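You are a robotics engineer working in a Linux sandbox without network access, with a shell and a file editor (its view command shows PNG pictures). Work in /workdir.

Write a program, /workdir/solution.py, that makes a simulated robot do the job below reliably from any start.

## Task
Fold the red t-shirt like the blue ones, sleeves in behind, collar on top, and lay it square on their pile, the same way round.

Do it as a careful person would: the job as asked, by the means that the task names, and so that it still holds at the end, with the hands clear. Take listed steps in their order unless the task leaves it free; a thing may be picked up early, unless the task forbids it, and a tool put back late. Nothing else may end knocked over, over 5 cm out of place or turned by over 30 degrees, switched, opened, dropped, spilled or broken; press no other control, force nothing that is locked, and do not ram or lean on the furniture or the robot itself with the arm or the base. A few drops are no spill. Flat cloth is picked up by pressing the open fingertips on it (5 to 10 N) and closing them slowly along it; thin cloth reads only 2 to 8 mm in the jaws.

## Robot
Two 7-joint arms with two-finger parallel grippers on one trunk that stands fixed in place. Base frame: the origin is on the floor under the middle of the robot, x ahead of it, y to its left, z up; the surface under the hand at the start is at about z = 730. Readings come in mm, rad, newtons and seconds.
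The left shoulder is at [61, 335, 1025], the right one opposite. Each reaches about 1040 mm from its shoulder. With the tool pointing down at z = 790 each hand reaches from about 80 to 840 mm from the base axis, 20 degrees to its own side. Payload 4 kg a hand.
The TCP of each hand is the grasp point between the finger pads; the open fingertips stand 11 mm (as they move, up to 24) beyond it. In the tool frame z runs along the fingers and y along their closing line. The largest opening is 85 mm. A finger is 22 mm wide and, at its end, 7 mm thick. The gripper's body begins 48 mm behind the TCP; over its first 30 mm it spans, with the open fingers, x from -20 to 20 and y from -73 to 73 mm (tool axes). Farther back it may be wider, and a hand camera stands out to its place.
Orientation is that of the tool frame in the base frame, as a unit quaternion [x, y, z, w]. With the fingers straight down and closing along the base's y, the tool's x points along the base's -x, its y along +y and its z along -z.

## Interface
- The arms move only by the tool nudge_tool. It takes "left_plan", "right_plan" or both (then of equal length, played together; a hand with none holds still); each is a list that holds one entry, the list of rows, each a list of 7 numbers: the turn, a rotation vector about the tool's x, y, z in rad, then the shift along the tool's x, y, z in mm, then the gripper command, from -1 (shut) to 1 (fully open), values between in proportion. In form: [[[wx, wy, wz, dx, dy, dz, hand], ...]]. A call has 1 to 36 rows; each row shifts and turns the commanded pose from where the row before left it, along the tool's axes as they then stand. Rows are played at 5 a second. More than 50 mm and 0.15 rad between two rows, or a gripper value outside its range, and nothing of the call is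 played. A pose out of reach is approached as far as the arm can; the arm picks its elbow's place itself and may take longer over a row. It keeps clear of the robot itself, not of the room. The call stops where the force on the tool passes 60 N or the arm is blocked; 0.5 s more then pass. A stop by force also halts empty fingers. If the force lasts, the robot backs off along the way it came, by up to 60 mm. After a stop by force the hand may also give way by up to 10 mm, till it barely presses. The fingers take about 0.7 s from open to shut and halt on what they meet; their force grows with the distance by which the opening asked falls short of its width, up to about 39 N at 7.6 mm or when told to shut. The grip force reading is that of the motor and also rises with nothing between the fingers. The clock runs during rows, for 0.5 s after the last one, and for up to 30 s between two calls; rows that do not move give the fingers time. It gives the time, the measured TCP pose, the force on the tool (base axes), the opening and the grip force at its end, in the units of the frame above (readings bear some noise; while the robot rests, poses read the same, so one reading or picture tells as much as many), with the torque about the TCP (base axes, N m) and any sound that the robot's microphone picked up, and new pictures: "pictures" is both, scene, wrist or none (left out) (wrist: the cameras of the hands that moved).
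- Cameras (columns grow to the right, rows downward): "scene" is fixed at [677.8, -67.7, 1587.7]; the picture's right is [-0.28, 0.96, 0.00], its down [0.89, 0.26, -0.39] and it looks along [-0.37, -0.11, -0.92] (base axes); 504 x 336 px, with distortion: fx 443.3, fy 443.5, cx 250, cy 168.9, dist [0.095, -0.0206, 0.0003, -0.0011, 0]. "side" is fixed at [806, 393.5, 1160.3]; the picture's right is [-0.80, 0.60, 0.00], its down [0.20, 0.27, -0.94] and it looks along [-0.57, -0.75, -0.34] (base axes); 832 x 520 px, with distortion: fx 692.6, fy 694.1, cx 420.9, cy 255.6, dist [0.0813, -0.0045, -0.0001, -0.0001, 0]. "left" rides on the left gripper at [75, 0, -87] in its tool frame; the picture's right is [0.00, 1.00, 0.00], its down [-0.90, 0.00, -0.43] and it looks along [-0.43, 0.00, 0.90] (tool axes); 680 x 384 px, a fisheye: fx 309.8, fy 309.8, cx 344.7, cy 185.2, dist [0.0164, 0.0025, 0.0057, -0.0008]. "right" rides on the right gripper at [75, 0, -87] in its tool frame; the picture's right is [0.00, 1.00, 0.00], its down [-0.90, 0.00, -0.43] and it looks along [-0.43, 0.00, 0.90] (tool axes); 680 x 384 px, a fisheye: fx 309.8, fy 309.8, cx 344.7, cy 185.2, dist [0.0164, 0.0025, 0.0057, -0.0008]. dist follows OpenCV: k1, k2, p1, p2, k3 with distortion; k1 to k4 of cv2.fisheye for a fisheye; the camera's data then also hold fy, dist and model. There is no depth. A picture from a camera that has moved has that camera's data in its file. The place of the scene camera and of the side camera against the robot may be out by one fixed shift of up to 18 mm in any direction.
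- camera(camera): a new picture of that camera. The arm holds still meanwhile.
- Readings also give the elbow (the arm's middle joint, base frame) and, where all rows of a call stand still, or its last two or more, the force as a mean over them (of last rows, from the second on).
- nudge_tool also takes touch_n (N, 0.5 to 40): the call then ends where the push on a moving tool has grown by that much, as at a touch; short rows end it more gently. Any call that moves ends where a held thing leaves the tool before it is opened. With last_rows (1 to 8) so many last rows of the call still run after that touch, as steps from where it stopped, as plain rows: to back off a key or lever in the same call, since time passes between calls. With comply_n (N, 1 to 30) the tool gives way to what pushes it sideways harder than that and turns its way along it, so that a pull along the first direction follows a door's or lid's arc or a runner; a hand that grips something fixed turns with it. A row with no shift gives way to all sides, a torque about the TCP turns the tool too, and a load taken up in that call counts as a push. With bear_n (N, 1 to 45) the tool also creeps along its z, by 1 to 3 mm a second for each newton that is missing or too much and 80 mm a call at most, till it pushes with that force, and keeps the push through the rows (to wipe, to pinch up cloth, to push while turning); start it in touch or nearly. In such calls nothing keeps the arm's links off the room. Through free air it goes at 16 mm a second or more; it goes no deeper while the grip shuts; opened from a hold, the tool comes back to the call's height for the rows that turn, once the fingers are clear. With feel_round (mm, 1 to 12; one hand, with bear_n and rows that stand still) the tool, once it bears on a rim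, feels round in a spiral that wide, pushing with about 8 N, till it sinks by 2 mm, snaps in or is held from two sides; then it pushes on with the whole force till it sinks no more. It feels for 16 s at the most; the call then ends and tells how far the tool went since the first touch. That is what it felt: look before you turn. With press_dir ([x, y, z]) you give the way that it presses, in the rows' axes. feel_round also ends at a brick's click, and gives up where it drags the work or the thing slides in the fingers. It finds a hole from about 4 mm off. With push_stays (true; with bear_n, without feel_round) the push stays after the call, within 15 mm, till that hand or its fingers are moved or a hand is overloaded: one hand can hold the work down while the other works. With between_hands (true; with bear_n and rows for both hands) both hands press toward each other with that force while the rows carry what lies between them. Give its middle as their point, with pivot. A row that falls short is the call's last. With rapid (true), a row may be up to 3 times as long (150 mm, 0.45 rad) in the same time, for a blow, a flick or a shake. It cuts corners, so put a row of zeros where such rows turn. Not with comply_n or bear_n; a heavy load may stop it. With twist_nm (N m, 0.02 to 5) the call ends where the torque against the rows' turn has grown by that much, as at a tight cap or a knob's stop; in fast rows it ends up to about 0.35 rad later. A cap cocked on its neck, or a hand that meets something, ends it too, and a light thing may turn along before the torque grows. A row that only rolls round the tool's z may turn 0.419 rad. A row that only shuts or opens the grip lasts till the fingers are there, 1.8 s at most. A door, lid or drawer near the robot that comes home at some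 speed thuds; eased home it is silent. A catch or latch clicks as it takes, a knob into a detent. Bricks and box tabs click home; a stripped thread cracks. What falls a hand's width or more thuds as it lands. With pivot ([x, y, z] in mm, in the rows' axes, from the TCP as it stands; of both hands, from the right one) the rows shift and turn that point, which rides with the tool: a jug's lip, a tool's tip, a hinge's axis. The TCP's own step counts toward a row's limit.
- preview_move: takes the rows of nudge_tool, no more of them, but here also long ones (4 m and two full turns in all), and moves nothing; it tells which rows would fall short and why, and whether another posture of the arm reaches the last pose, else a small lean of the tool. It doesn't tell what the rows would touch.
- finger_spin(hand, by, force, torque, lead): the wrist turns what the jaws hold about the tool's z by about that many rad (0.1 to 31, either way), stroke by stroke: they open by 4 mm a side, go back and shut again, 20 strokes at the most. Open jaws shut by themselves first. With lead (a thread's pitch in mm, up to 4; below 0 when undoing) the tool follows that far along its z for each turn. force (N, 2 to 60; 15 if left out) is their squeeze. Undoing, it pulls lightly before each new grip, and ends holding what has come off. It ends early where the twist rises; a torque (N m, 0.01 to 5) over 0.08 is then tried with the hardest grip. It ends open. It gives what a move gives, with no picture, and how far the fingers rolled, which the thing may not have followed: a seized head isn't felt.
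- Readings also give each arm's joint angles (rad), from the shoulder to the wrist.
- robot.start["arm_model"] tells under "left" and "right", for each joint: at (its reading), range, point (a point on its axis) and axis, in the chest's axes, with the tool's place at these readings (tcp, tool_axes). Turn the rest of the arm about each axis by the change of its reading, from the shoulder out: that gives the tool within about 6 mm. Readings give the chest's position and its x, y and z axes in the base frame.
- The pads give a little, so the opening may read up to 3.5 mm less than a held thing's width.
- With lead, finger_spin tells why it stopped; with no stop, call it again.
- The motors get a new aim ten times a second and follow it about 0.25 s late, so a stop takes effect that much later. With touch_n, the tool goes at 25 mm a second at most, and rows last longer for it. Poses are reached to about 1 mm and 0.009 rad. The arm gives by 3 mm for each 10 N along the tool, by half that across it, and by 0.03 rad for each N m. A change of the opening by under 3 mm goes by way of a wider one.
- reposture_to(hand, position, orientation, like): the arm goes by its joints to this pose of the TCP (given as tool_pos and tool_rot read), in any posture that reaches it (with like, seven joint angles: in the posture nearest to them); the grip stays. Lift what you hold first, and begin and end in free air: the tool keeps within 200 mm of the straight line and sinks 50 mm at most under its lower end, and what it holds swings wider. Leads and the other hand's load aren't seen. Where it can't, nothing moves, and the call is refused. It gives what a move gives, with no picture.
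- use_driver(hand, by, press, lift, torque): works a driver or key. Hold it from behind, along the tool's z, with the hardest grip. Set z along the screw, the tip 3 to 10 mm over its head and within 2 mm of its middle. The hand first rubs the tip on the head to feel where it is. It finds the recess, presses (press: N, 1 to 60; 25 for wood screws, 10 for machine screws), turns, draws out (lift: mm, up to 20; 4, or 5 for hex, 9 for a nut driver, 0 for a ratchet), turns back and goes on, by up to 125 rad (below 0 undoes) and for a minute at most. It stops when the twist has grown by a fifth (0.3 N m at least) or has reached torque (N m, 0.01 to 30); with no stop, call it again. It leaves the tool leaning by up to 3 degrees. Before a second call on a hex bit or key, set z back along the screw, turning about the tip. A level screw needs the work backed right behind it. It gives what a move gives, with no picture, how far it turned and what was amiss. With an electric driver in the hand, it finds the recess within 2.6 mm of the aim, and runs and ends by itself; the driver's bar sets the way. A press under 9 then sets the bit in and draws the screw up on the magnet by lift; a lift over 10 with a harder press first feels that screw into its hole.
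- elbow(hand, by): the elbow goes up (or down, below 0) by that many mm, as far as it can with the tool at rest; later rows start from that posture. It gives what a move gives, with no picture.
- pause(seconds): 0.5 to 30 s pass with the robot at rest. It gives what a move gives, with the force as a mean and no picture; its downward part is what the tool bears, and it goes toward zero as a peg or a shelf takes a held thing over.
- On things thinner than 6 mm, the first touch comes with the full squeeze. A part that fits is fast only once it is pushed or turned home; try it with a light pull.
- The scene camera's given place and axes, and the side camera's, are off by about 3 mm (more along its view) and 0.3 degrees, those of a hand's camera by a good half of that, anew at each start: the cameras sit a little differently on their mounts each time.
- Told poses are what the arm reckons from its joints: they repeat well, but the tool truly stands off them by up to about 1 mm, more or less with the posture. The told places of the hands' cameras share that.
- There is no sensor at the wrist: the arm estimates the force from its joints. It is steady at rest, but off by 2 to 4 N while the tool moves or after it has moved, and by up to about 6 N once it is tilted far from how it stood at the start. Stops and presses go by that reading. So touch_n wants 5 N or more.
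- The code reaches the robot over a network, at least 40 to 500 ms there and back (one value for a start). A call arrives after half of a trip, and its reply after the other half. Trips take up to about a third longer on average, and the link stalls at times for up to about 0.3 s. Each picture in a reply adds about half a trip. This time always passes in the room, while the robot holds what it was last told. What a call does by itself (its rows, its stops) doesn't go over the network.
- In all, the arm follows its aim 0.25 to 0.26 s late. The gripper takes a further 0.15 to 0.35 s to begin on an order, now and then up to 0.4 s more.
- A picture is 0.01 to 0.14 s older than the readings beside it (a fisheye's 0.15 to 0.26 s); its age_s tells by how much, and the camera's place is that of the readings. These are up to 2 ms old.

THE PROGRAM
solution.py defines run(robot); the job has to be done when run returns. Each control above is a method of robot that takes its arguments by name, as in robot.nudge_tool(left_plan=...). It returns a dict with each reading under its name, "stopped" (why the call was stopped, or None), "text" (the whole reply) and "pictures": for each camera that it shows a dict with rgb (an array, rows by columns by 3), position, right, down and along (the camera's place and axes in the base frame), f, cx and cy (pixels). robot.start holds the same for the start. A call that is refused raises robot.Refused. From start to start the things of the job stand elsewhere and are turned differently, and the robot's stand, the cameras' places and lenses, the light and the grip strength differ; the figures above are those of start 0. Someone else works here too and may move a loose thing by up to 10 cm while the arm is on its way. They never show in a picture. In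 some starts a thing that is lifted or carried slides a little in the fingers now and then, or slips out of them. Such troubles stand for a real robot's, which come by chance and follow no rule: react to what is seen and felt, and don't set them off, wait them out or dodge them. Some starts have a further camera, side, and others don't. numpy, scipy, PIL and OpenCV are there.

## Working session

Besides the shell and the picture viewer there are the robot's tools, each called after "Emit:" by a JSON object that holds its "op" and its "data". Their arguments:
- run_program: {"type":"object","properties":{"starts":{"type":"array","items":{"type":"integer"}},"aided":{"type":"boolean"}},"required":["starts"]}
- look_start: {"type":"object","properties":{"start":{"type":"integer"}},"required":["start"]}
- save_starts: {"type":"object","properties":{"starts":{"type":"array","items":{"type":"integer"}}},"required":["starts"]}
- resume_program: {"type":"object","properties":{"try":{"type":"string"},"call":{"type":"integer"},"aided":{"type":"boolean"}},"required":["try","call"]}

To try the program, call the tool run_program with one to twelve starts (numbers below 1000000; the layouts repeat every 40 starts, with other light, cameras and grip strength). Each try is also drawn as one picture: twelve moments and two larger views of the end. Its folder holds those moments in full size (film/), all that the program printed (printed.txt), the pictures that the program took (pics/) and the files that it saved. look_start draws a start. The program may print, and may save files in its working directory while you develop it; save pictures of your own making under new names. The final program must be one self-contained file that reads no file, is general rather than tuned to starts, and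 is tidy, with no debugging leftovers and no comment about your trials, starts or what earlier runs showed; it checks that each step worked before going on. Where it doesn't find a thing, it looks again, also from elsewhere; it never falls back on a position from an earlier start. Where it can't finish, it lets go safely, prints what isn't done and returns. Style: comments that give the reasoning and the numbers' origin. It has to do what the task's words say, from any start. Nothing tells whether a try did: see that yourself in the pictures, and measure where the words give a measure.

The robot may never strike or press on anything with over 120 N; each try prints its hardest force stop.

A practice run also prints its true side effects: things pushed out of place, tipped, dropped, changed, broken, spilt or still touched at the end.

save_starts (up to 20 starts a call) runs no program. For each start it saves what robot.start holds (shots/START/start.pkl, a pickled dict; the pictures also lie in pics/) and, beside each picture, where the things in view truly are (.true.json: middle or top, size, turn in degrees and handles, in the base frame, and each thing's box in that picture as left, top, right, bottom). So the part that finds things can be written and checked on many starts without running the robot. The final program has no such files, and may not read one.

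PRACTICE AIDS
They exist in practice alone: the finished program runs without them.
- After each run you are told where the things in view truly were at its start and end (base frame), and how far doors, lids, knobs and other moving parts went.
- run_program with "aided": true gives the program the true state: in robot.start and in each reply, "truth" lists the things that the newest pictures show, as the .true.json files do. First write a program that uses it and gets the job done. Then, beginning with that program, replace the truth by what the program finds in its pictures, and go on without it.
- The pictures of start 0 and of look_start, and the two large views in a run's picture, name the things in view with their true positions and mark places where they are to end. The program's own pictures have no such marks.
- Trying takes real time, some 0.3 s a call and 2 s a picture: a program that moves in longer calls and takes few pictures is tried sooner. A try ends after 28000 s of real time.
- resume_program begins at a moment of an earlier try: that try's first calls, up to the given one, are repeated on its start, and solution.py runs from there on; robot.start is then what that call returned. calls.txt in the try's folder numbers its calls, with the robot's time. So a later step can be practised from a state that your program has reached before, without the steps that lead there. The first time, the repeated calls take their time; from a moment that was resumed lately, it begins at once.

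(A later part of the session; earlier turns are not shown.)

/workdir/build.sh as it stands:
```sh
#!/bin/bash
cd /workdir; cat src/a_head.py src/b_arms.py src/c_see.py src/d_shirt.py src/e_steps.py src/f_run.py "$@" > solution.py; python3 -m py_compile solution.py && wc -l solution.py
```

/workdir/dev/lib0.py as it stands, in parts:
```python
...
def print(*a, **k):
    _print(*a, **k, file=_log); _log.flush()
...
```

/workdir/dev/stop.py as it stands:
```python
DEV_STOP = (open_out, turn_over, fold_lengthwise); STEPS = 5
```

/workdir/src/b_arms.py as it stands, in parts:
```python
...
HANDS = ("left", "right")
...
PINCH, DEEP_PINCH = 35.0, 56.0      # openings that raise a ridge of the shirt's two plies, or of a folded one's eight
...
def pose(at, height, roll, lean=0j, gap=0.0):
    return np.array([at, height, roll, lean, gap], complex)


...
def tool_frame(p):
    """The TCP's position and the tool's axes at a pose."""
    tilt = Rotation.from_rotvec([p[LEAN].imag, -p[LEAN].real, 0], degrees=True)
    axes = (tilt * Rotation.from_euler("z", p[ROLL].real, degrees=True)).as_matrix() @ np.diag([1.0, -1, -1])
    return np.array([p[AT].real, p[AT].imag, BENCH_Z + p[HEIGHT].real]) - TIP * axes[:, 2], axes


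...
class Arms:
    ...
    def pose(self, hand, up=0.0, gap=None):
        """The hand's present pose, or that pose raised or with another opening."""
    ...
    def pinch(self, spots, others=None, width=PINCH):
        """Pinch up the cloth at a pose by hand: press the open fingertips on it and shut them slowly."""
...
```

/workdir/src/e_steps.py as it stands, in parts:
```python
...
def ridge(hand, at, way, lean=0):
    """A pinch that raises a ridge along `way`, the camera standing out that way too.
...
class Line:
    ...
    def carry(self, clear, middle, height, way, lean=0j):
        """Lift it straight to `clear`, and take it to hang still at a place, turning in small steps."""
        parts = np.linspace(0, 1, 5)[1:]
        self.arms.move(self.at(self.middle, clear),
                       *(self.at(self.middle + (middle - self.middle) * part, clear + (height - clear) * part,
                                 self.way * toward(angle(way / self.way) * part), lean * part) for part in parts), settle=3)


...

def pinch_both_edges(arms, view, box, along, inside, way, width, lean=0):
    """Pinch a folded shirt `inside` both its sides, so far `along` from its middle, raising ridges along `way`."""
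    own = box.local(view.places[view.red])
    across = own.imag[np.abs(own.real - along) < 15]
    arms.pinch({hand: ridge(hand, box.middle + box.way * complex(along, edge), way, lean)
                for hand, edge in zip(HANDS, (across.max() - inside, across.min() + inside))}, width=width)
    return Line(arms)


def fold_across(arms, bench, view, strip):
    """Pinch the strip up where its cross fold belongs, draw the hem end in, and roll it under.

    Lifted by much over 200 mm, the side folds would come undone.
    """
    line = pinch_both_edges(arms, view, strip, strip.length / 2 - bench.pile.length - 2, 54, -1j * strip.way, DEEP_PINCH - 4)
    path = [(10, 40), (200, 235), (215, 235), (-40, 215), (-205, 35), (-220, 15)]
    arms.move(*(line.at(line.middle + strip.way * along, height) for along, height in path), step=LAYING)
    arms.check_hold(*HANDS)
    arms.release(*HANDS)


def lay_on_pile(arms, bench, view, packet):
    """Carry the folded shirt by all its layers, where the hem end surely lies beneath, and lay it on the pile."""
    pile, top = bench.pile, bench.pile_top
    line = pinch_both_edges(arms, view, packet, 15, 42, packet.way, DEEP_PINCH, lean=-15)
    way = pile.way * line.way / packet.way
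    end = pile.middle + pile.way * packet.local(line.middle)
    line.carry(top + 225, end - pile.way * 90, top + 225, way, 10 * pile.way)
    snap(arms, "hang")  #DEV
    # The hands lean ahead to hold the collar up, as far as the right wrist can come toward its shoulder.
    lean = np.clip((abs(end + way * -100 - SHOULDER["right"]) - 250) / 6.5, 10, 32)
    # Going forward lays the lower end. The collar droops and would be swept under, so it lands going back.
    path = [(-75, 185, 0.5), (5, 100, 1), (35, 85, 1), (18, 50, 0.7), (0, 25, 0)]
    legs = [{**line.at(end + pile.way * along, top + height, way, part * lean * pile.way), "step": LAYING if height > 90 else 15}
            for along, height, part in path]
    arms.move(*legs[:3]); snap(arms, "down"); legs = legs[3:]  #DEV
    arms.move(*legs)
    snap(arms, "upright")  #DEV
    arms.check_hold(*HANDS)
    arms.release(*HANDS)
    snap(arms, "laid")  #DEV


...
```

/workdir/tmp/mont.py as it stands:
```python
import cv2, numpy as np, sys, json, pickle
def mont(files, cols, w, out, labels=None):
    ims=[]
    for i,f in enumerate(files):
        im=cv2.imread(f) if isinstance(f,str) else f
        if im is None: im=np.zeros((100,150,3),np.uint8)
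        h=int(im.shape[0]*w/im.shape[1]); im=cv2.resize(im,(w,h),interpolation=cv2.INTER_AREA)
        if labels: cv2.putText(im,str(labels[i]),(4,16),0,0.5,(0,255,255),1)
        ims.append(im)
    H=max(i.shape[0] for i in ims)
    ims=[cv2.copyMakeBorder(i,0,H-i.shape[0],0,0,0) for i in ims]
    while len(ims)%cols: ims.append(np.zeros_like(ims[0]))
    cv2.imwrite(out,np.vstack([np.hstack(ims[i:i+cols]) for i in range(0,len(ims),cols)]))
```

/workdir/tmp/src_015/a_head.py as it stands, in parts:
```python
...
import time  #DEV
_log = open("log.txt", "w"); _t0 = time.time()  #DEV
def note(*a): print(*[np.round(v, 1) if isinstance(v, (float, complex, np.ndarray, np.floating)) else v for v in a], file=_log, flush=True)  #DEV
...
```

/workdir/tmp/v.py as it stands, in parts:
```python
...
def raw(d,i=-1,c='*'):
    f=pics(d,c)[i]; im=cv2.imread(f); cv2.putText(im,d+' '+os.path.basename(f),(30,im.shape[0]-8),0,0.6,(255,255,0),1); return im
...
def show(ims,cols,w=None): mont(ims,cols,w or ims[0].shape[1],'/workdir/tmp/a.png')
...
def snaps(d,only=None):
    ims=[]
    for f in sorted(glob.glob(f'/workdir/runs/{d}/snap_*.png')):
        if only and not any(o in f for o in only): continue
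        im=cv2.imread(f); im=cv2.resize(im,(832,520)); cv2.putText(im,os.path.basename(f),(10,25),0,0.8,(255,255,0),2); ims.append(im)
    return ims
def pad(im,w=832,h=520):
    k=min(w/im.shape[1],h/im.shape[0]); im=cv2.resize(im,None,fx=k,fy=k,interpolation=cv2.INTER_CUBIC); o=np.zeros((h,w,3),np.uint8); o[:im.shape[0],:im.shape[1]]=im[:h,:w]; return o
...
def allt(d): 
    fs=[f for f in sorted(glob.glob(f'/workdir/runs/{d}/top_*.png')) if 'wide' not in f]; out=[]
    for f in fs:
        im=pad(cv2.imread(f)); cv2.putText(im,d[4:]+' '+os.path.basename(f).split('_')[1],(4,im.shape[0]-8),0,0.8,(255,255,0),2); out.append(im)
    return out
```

```bash
cd /workdir; d=022_start91; cut -c1-200 runs/$d/log.txt | uniq | tail -n +24; python3 -c "
exec(open('tmp/v.py').read())
d='$d'
show(snaps(d)+allt(d)[1:],3,520)
"
```

```text
STEP fold_across
  #13 nudge t=198.7 real=53 L(475,221,14) r-44 l0 o52.7 F1 sw38 R(606,95,15) r-44 l0 o52.5 F1 sw14 ey-79
  #14 nudge t=202.9 real=96 L(477,220,7) r-44 l0 o8.4 F8 sw38 R(607,97,7) r-44 l0 o7.6 F8 sw15 ey-77
  #15 nudge t=209.9 real=164 L(323,64,12) r-44 l0 o6.3 F3 sw39 R(455,-60,15) r-44 l0 o6.3 F9 sw20 ey-151
  #16 nudge t=213.5 real=193 L(322,64,141) r-44 l0 o48.7 F3 sw41 R(454,-62,139) r-44 l1 o48.7 F2 sw17 ey-193
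  #17 nudge t=216.3 real=195 L(379,237,392) r-17 l19 o85.3 F2 sw8 R(454,-62,140) r-44 l1 o48.7 F0 sw17 ey-193
  #18 repos t=220.9 real=199 L(379,237,392) r-17 l19 o85.3 F2 sw8 R(320,-281,393) r12 l19 o48.7 F2 sw4 ey-364
  #19 nudge t=222.8 real=202 L(378,237,393) r-17 l19 o85.3 F3 sw8 R(320,-281,393) r12 l19 o84.8 F2 sw5 ey-364
     truth [[448, 164, 731], [551, 100, 732], [527, 187, 746], [545, 119, 740], [620, 224, 732]] 0.3 770.0
  #20 nudge t=225.5 real=206 L(707,231,392) r-9 l19 o85.3 F2 sw1 R(628,-278,392) r6 l19 o84.8 F2 sw6 ey-315
     truth [[448, 164, 731], [551, 100, 732], [527, 187, 746], [545, 119, 740], [620, 224, 732]] 0.3 770.0
pile (483.8-273.7j) 4.5
SEE box (500.8-24.7j) 0.0 410.0 182.0 fills 42.4 print off (-470.8+24.7j) 0.0
SEE box (508.6+112.7j) 43.0 364.3 294.1 fills 89.3 print off (-3.2-15.5j) 100.0
STEP lay_on_pile
  #21 nudge t=229.4 real=215 L(447,199,17) r43 l15 o56.1 F2 sw8 R(586,52,14) r43 l9 o56.7 F2 sw11 ey-102
  #22 nudge t=233.8 real=268 L(452,195,17) r43 l15 o8.8 F11 sw7 R(583,58,16) r43 l9 o7.1 F10 sw12 ey-101
  #23 nudge t=238.7 real=323 L(401,-181,252) r5 l9 o7.6 F7 sw4 R(417,-369,254) r5 l10 o6.3 F5 sw2 ey-335
   snap hang [[399, -58, 732], [524, -61, 732], [471, -318, 863], [460, -196, 856], [481, -263, 903]] 1012.0
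  #25 nudge t=241.4 real=352 L(523,-172,117) r4 l30 o7.6 F8 sw28 R(543,-361,118) r5 l31 o6.3 F6 sw45 ey-400
   snap down [[399, -58, 732], [524, -61, 732], [506, -317, 770], [518, -194, 782], [599, -252, 782]] 890.0
  #27 nudge t=243.4 real=377 L(493,-174,61) r5 l0 o7.6 F7 sw19 R(509,-363,59) r4 l1 o6.3 F6 sw67 ey-286
   snap upright [[399, -58, 732], [524, -61, 732], [506, -317, 770], [511, -199, 776], [599, -253, 771]] 825.0
  #29 nudge t=246.9 real=415 L(493,-170,186) r5 l1 o52.7 F4 sw14 R(510,-367,188) r4 l0 o53.1 F1 sw59 ey-289
   snap laid [[399, -58, 732], [524, -61, 732], [506, -317, 770], [511, -199, 778], [600, -253, 771]] 834.0
  #31 nudge t=250.8 real=422 L(380,235,394) r-17 l19 o85.3 F2 sw4 R(510,-367,189) r4 l0 o53.1 F1 sw59 ey-289
  #32 repos t=253.7 real=424 L(380,235,394) r-17 l19 o85.3 F2 sw4 R(319,-281,392) r12 l19 o53.1 F2 sw2 ey-368
  #33 nudge t=255.6 real=427 L(378,238,392) r-17 l19 o85.3 F3 sw4 R(319,-281,392) r12 l19 o85.3 F2 sw2 ey-368
     truth [[399, -58, 732], [524, -61, 732], [506, -317, 770], [511, -199, 778], [600, -253, 771]] 0.3 834.0
  #34 nudge t=258.5 real=431 L(707,233,393) r-9 l19 o85.3 F2 sw11 R(629,-278,393) r6 l19 o85.3 F3 sw7 ey-313
     truth [[399, -58, 732], [524, -61, 732], [506, -317, 770], [511, -199, 778], [600, -253, 771]] 0.3 834.0
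pile (483.3-273.7j) 4.5
SEE box (466.5-214.7j) 101.1 433.6 310.3 fills 66.7 print off (-53.4+20.6j) 44.3
SEE box (465-214.6j) 102.5 465.6 304.2 fills 66.8 print off (-69.8+12.6j) 45.8
   corner flat 0.0 off 0.0 turn -0.0
MATCH score 59.8 way -123.3 side -1 corner 0 shoulder (-71.2+200.2j) front 0.0 {'hem': 0, 'side': 0, 'armpit': 100, 'cuff': 50, 'sleeve': 56, 'shoulder': 100, 'neck': 0}
```

View /workdir/tmp/a.png

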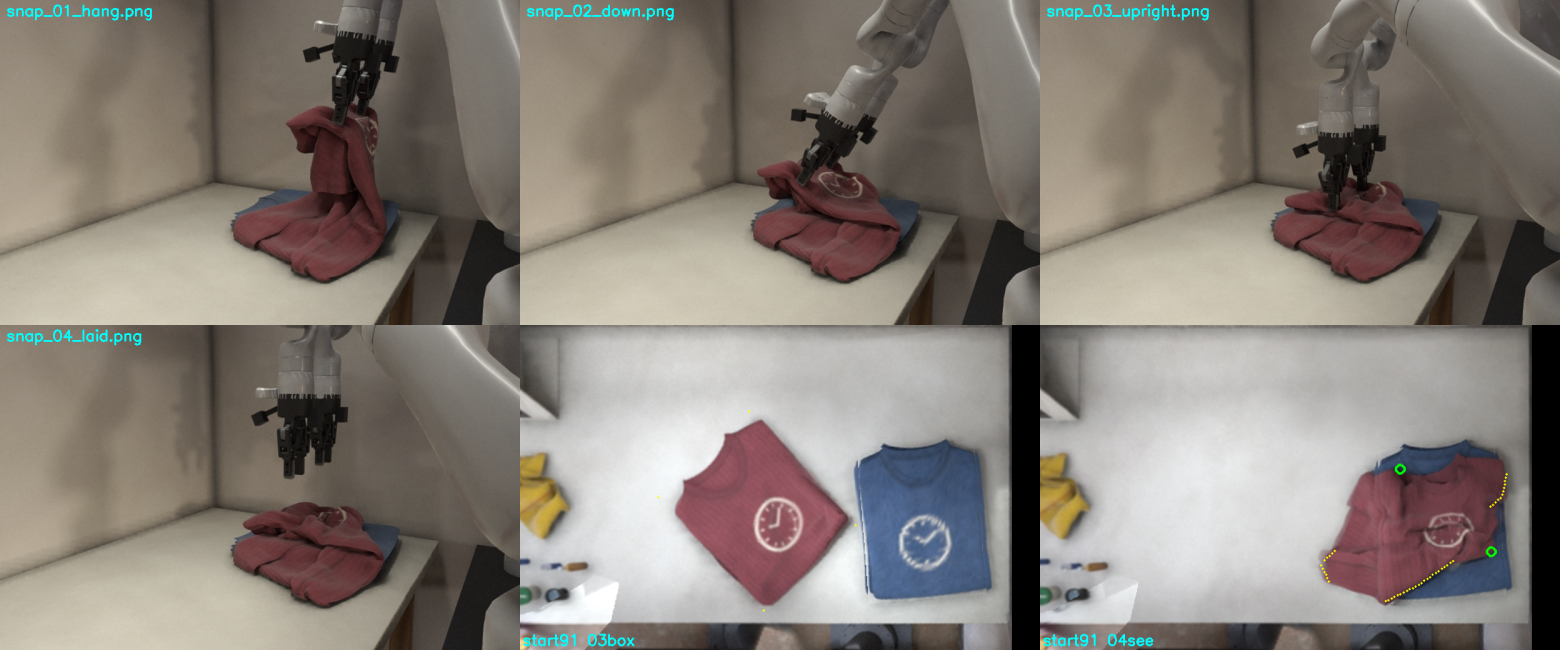

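```bash
cd /workdir && python3 - <<'EOF'
s=open('src/e_steps.py').read()
s=s.replace("path = [(10, 40), (200, 235), (215, 235), (-40, 215), (-205, 35), (-220, 15)]","path = [(10, 40), (150, 295), (80, 270), (-165, 35), (-180, 15)]")
s=s.replace('''def pinch_both_edges(arms, view, box, along, inside, way, width, lean=0):''','''def pinch_both_edges(arms, view, box, along, inside, way, width, lean=0, tilt=0):''')
s=s.replace('''    arms.pinch({hand: ridge(hand, box.middle + box.way * complex(along, edge), way, lean)
                for hand, edge in zip(HANDS, (across.max() - inside, across.min() + inside))}, width=width)''','''    arms.pinch({hand: ridge(hand, box.middle + box.way * complex(along, edge - side * inside), way, lean)
                + pose(0, 0, 0, -1j * side * tilt * box.way)
                for hand, edge, side in zip(HANDS, (across.max(), across.min()), (1, -1))}, width=width)''')
s=s.replace("line = pinch_both_edges(arms, view, packet, 15, 42, packet.way, DEEP_PINCH, lean=-15)","line = pinch_both_edges(arms, view, packet, packet.length / 2 - 128, 26, packet.way, 62, lean=-10, tilt=13)")
s=s.replace("line.carry(top + 225, end - pile.way * 90, top + 225, way, 10 * pile.way)","line.carry(top + 255, end - pile.way * 120, top + 255, way, 10 * pile.way)")
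s=s.replace("path = [(-75, 185, 0.5), (5, 100, 1), (35, 85, 1), (18, 50, 0.7), (0, 25, 0)]","path = [(-105, 210, 0.5), (5, 95, 1), (35, 80, 1), (18, 50, 0.7), (0, 25, 0)]")
open('src/e_steps.py','w').write(s)
EOF
python3 - <<'EOF'
import re
exec(open('/workdir/src/a_head.py').read().replace('open("log.txt", "w")','open("/tmp/l.txt","w")')+open('/workdir/src/b_arms.py').read())
# lean direction check: fingertips for lean +20 toward +y
tcp,ax=tool_frame(pose(0,0,0,20j)); print(ax[:,2], 'closing',ax[:,1])
EOF
./build.sh dev/stop.py
```

```text
[ 0.          0.34202014 -0.93969262] closing [ 0.         -0.93969262 -0.34202014]
1132 solution.py
```

Emit:
{"op": "resume_program", "data": {"try": "015_start91", "call": 55, "aided": true}}

```text
start 91: the program ran to its end; ended at 220 s after 20 calls; force stops 0; side effects: none; picture: runs/023_start91/film.png
truly, at the start (base frame, mm): red t-shirt middle [536.0, 109.0, 769.0], its own corners (two of the hem, then the upper outer ends) [[460.0, 1.0, 732.0], [505.0, 70.0, 732.0], [598.0, 78.0, 731.0], [398.0, 66.0, 731.0]], the middle of its top edge [579.0, 223.0, 732.0], 14% lying open; folded blue t-shirt middle [491.0, -278.0, 759.0], turned -84.0 degrees; folded blue t-shirt middle [506.0, -267.0, 739.0], turned -87.0 degrees; winding key middle [381.0, 520.0, 774.0], turned -90.0 degrees; blue cell middle [381.0, 580.0, 755.0], turned -90.0 degrees; eye loupe middle [316.0, 570.0, 748.0], turned -90.0 degrees
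truly, at the end (base frame, mm): red t-shirt middle [524.0, 130.0, 745.0], its own corners (two of the hem, then the upper outer ends) [[483.0, 225.0, 731.0], [643.0, 135.0, 731.0], [609.0, 174.0, 731.0], [513.0, 244.0, 755.0]], the middle of its top edge [637.0, 267.0, 732.0], 32% lying open; folded blue t-shirt middle [491.0, -278.0, 759.0], turned -84.0 degrees; folded blue t-shirt middle [506.0, -267.0, 739.0], turned -87.0 degrees
```

```bash
cd /workdir; d=023_start91; cut -c1-200 runs/$d/log.txt | uniq | tail -n +24; python3 -c "
exec(open('tmp/v.py').read())
d='$d'
show(snaps(d)+allt(d)[2:],3,520)
"
```

```text
STEP fold_across
  #13 nudge t=195.9 real=43 L(471,222,15) r-44 l0 o51.7 F1 sw39 R(605,92,13) r-44 l0 o51.7 F2 sw15 ey-79
  #14 nudge t=200.1 real=79 L(473,222,6) r-44 l0 o6.7 F7 sw37 R(606,94,6) r-44 l0 o4.4 F8 sw15 ey-78
  #15 nudge t=206.3 real=159 L(346,93,12) r-44 l0 o7.1 F5 sw36 R(480,-37,11) r-44 l0 o4.4 F4 sw20 ey-139
  #16 nudge t=209.3 real=184 L(346,93,141) r-44 l0 o48.7 F2 sw38 R(480,-37,140) r-44 l0 o48.7 F2 sw22 ey-172
  #17 nudge t=211.5 real=186 L(381,234,394) r-17 l19 o85.3 F3 sw11 R(480,-36,140) r-44 l0 o48.7 F2 sw22 ey-172
  #18 repos t=216.1 real=192 L(380,234,393) r-17 l19 o85.3 F3 sw11 R(318,-282,393) r12 l19 o48.7 F1 sw3 ey-363
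  #19 nudge t=217.2 real=196 L(380,235,393) r-17 l19 o85.3 F3 sw11 R(319,-282,392) r12 l19 o84.8 F1 sw4 ey-363
     truth [[483, 225, 731], [643, 135, 731], [609, 174, 731], [513, 244, 755], [637, 267, 732]] 0.3 772.0
  #20 nudge t=220.0 real=201 L(708,231,391) r-10 l19 o85.3 F1 sw3 R(629,-280,394) r5 l19 o84.8 F1 sw5 ey-316
     truth [[483, 225, 731], [643, 135, 731], [609, 174, 731], [513, 244, 755], [637, 267, 732]] 0.3 772.0
pile (481.6-275.1j) 5.4
SEE box (531.6-7.1j) 0.0 400.0 144.0 fills 48.9 print off (-496.6+7.1j) 0.0
SEE box (541+133.8j) 45.0 360.6 352.1 fills 82.0 print off (0.7+0.4j) 99.4
   corner flat 0.0 off 0.0 turn 0.0
MATCH score 47.2 way 49.8 side -1 corner 0 shoulder (-59.8+173j) front 99.4 {'hem': 0, 'side': 0, 'armpit': 0, 'cuff': 0, 'sleeve': 4, 'shoulder': 100, 'neck': 100}Traceback (most recent call last):
  File "<string>", line 4, in <module>
    show(snaps(d)+allt(d)[2:],3,520)
    ~~~~^^^^^^^^^^^^^^^^^^^^^^^^^^^^
  File "<string>", line 13, in show
  File "/workdir/tmp/mont.py", line 10, in mont
    H=max(i.shape[0] for i in ims)
ValueError: max() iterable argument is empty
```

View /workdir/tmp/a.png

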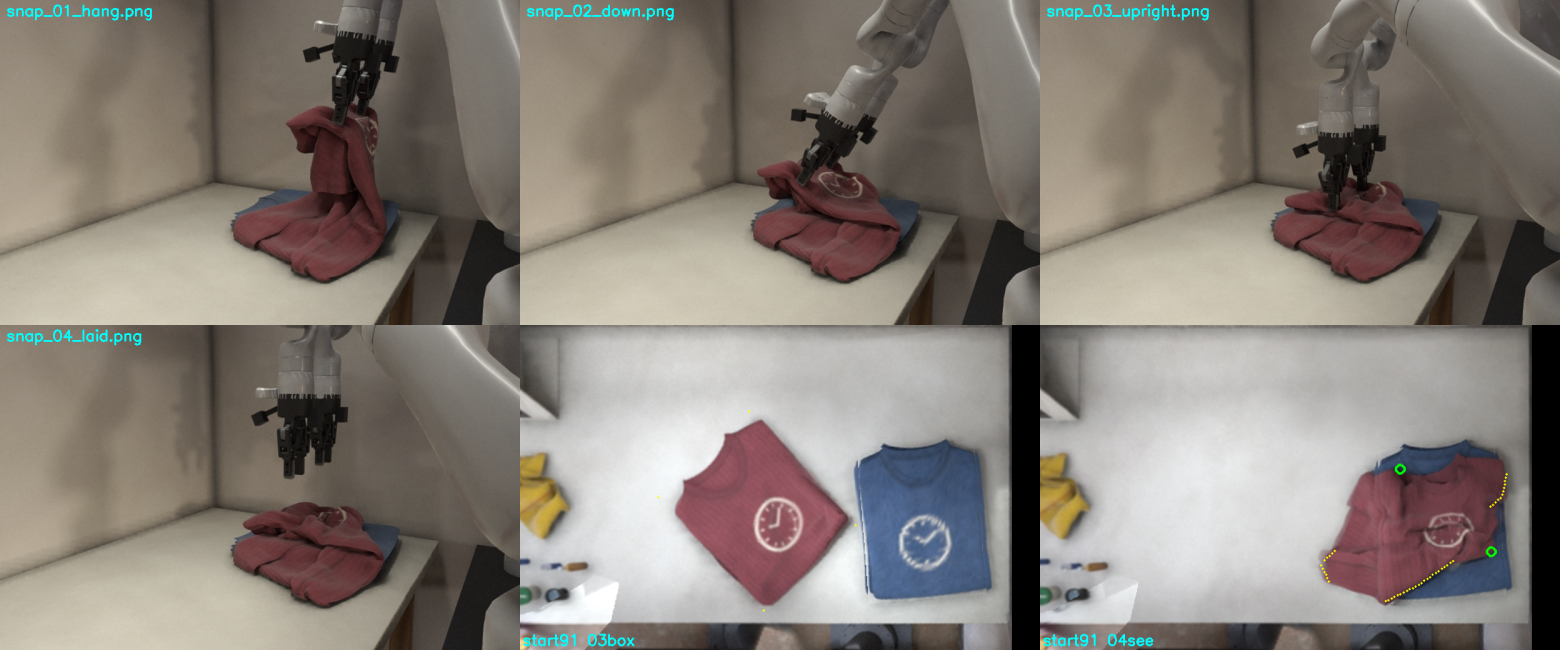

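```bash
cd /workdir && python3 -c "
exec(open('tmp/v.py').read())
d='023_start91'
show(allt(d)[1:]+[pad(raw(d,k)) for k in (-4,-3)],3,520)
"
```

```text
(no output)
```

View /workdir/tmp/a.png

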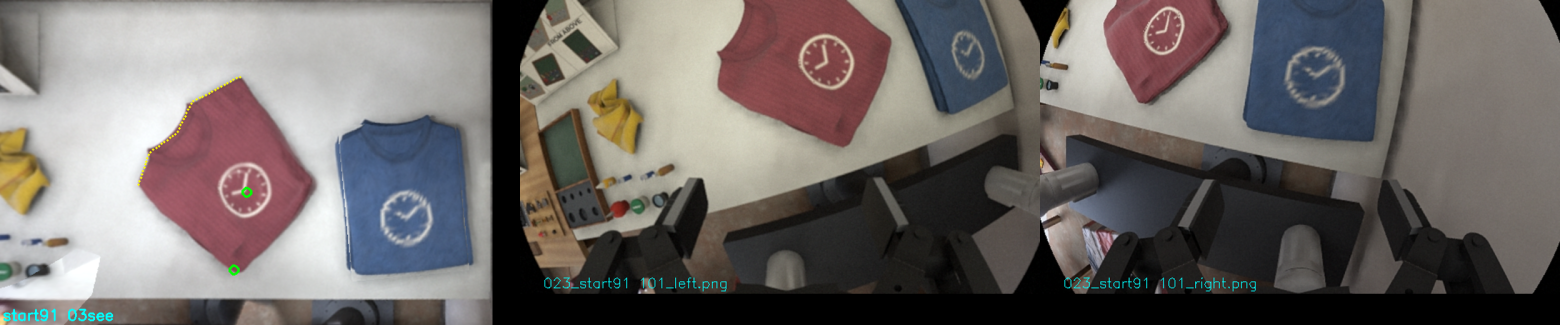

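```bash
cd /workdir && tail -n +1 runs/022_start91/calls.txt | sed -n '53,58p;73,77p' && python3 - <<'EOF'
s=open('src/e_steps.py').read()
s=s.replace("path = [(10, 40), (150, 295), (80, 270), (-165, 35), (-180, 15)]","path = [(10, 40), (200, 235), (215, 235), (-40, 215), (-205, 35), (-220, 15)]")
s=s.replace("packet.length / 2 - 128, 26,","packet.length / 2 - 158, 24,")
s=s.replace("line.carry(top + 255, end - pile.way * 120, top + 255, way, 10 * pile.way)","line.carry(top + 235, end - pile.way * 100, top + 235, way, 10 * pile.way)")
s=s.replace("path = [(-105, 210, 0.5),","path = [(-85, 190, 0.5),")
open('src/e_steps.py','w').write(s)
EOF
./build.sh dev/stop.py
```

```text
53 155.1 s nudge_tool
54 158.8 s nudge_tool
55 161.5 s nudge_tool
56 164.6 s reposture_to
57 167.0 s reposture_to
58 168.4 s nudge_tool
73 220.9 s reposture_to
74 222.8 s nudge_tool
75 225.5 s nudge_tool
76 229.4 s nudge_tool
77 233.8 s nudge_tool
1132 solution.py
```

Emit:
{"op": "resume_program", "data": {"try": "022_start91", "call": 75, "aided": true}}

```text
start 91: the program ran to its end; ended at 289 s after 26 calls; force stops 0; side effects: none; picture: runs/024_start91/film.png
truly, at the start (base frame, mm): red t-shirt middle [536.0, 109.0, 769.0], its own corners (two of the hem, then the upper outer ends) [[460.0, 1.0, 732.0], [505.0, 70.0, 732.0], [598.0, 78.0, 731.0], [398.0, 66.0, 731.0]], the middle of its top edge [579.0, 223.0, 732.0], 14% lying open; folded blue t-shirt middle [491.0, -278.0, 759.0], turned -84.0 degrees; folded blue t-shirt middle [506.0, -267.0, 739.0], turned -87.0 degrees; winding key middle [381.0, 520.0, 774.0], turned -90.0 degrees; blue cell middle [381.0, 580.0, 755.0], turned -90.0 degrees; eye loupe middle [316.0, 570.0, 748.0], turned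 -90.0 degrees
truly, at the end (base frame, mm): red t-shirt middle [488.0, -272.0, 788.0], its own corners (two of the hem, then the upper outer ends) [[578.0, -128.0, 768.0], [572.0, -331.0, 771.0], [557.0, -229.0, 778.0], [526.0, -285.0, 792.0]], the middle of its top edge [629.0, -253.0, 771.0], 24% lying open; folded blue t-shirt middle [491.0, -278.0, 759.0], turned -84.0 degrees; folded blue t-shirt middle [506.0, -267.0, 739.0], turned -87.0 degrees
```

```bash
cd /workdir; d=024_start91; cut -c1-200 runs/$d/log.txt | uniq | tail -n +22; rm tmp/a.png; python3 -c "
exec(open('tmp/v.py').read())
d='$d'
show(snaps(d)+allt(d),3,520)
"
```

```text
SEE box (501.1-23.8j) 0.0 412.0 182.0 fills 43.0 print off (-472.1+23.8j) 0.0
SEE box (508.6+112.9j) 42.9 364.8 294.0 fills 89.3 print off (-3.7-15.4j) 100.0
STEP lay_on_pile
  #13 nudge t=260.7 real=269 L(445,219,14) r43 l16 o62.8 F3 sw42 R(605,49,16) r43 l14 o61.1 F1 sw16 ey-148
  #14 nudge t=265.1 real=316 L(450,214,12) r43 l17 o11.1 F13 sw48 R(600,56,12) r43 l15 o14.5 F12 sw17 ey-147
  #15 nudge t=270.0 real=369 L(398,-167,258) r5 l9 o8.0 F5 sw12 R(418,-380,265) r6 l10 o11.5 F6 sw2 ey-335
   snap hang [[444, -136, 919], [435, -344, 926], [450, -239, 964], [418, -300, 965], [506, -267, 932]] 1035.0
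  #17 nudge t=273.0 real=403 L(533,-156,114) r5 l32 o8.0 F9 sw24 R(556,-371,113) r6 l32 o11.5 F5 sw65 ey-428
   snap down [[590, -121, 795], [591, -330, 787], [590, -228, 835], [562, -287, 821], [647, -253, 815]] 903.0
  #19 nudge t=275.0 real=433 L(501,-158,61) r6 l1 o8.0 F8 sw29 R(523,-373,61) r6 l1 o11.5 F9 sw80 ey-279
   snap upright [[577, -129, 769], [572, -332, 770], [556, -229, 781], [522, -286, 787], [628, -253, 771]] 829.0
  #21 nudge t=278.5 real=474 L(501,-154,186) r6 l0 o59.2 F3 sw22 R(522,-378,189) r5 l1 o59.2 F1 sw72 ey-281
   snap laid [[578, -128, 768], [572, -331, 771], [557, -229, 778], [526, -285, 792], [629, -253, 771]] 833.0
  #23 nudge t=281.7 real=477 L(380,237,395) r-17 l19 o83.6 F2 sw5 R(522,-377,189) r5 l1 o59.2 F1 sw72 ey-281
  #24 repos t=284.8 real=479 L(380,236,395) r-17 l19 o83.2 F2 sw5 R(318,-280,393) r12 l19 o59.2 F2 sw2 ey-368
  #25 nudge t=286.1 real=483 L(378,238,392) r-17 l19 o83.2 F1 sw5 R(319,-280,393) r12 l19 o85.3 F2 sw1 ey-368
     truth [[578, -128, 768], [572, -331, 771], [557, -229, 778], [526, -285, 792], [629, -253, 771]] 0.2 833.0
  #26 nudge t=288.8 real=487 L(707,232,392) r-9 l19 o83.6 F2 sw4 R(628,-277,393) r6 l19 o85.3 F2 sw8 ey-313
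     truth [[578, -128, 768], [572, -331, 771], [557, -229, 778], [526, -285, 792], [629, -253, 771]] 0.2 833.0
pile (482-273.4j) 5.1
SEE box (500.8-269.1j) 97.9 308.6 293.1 fills 87.0 print off (70.9+39.6j) 58.4
SEE box (502.3-282.8j) 95.3 300.3 298.3 fills 88.5 print off (85.7+36.3j) 64.2
   corner flat 0.0 off 0.0 turn -0.0
MATCH score 64.8 way -141.8 side -1 corner 0 shoulder (-71.2+200.2j) front 0.0 {'hem': 0, 'side': 26, 'armpit': 83, 'cuff': 100, 'sleeve': 100, 'shoulder': 100, 'neck': 10}
```

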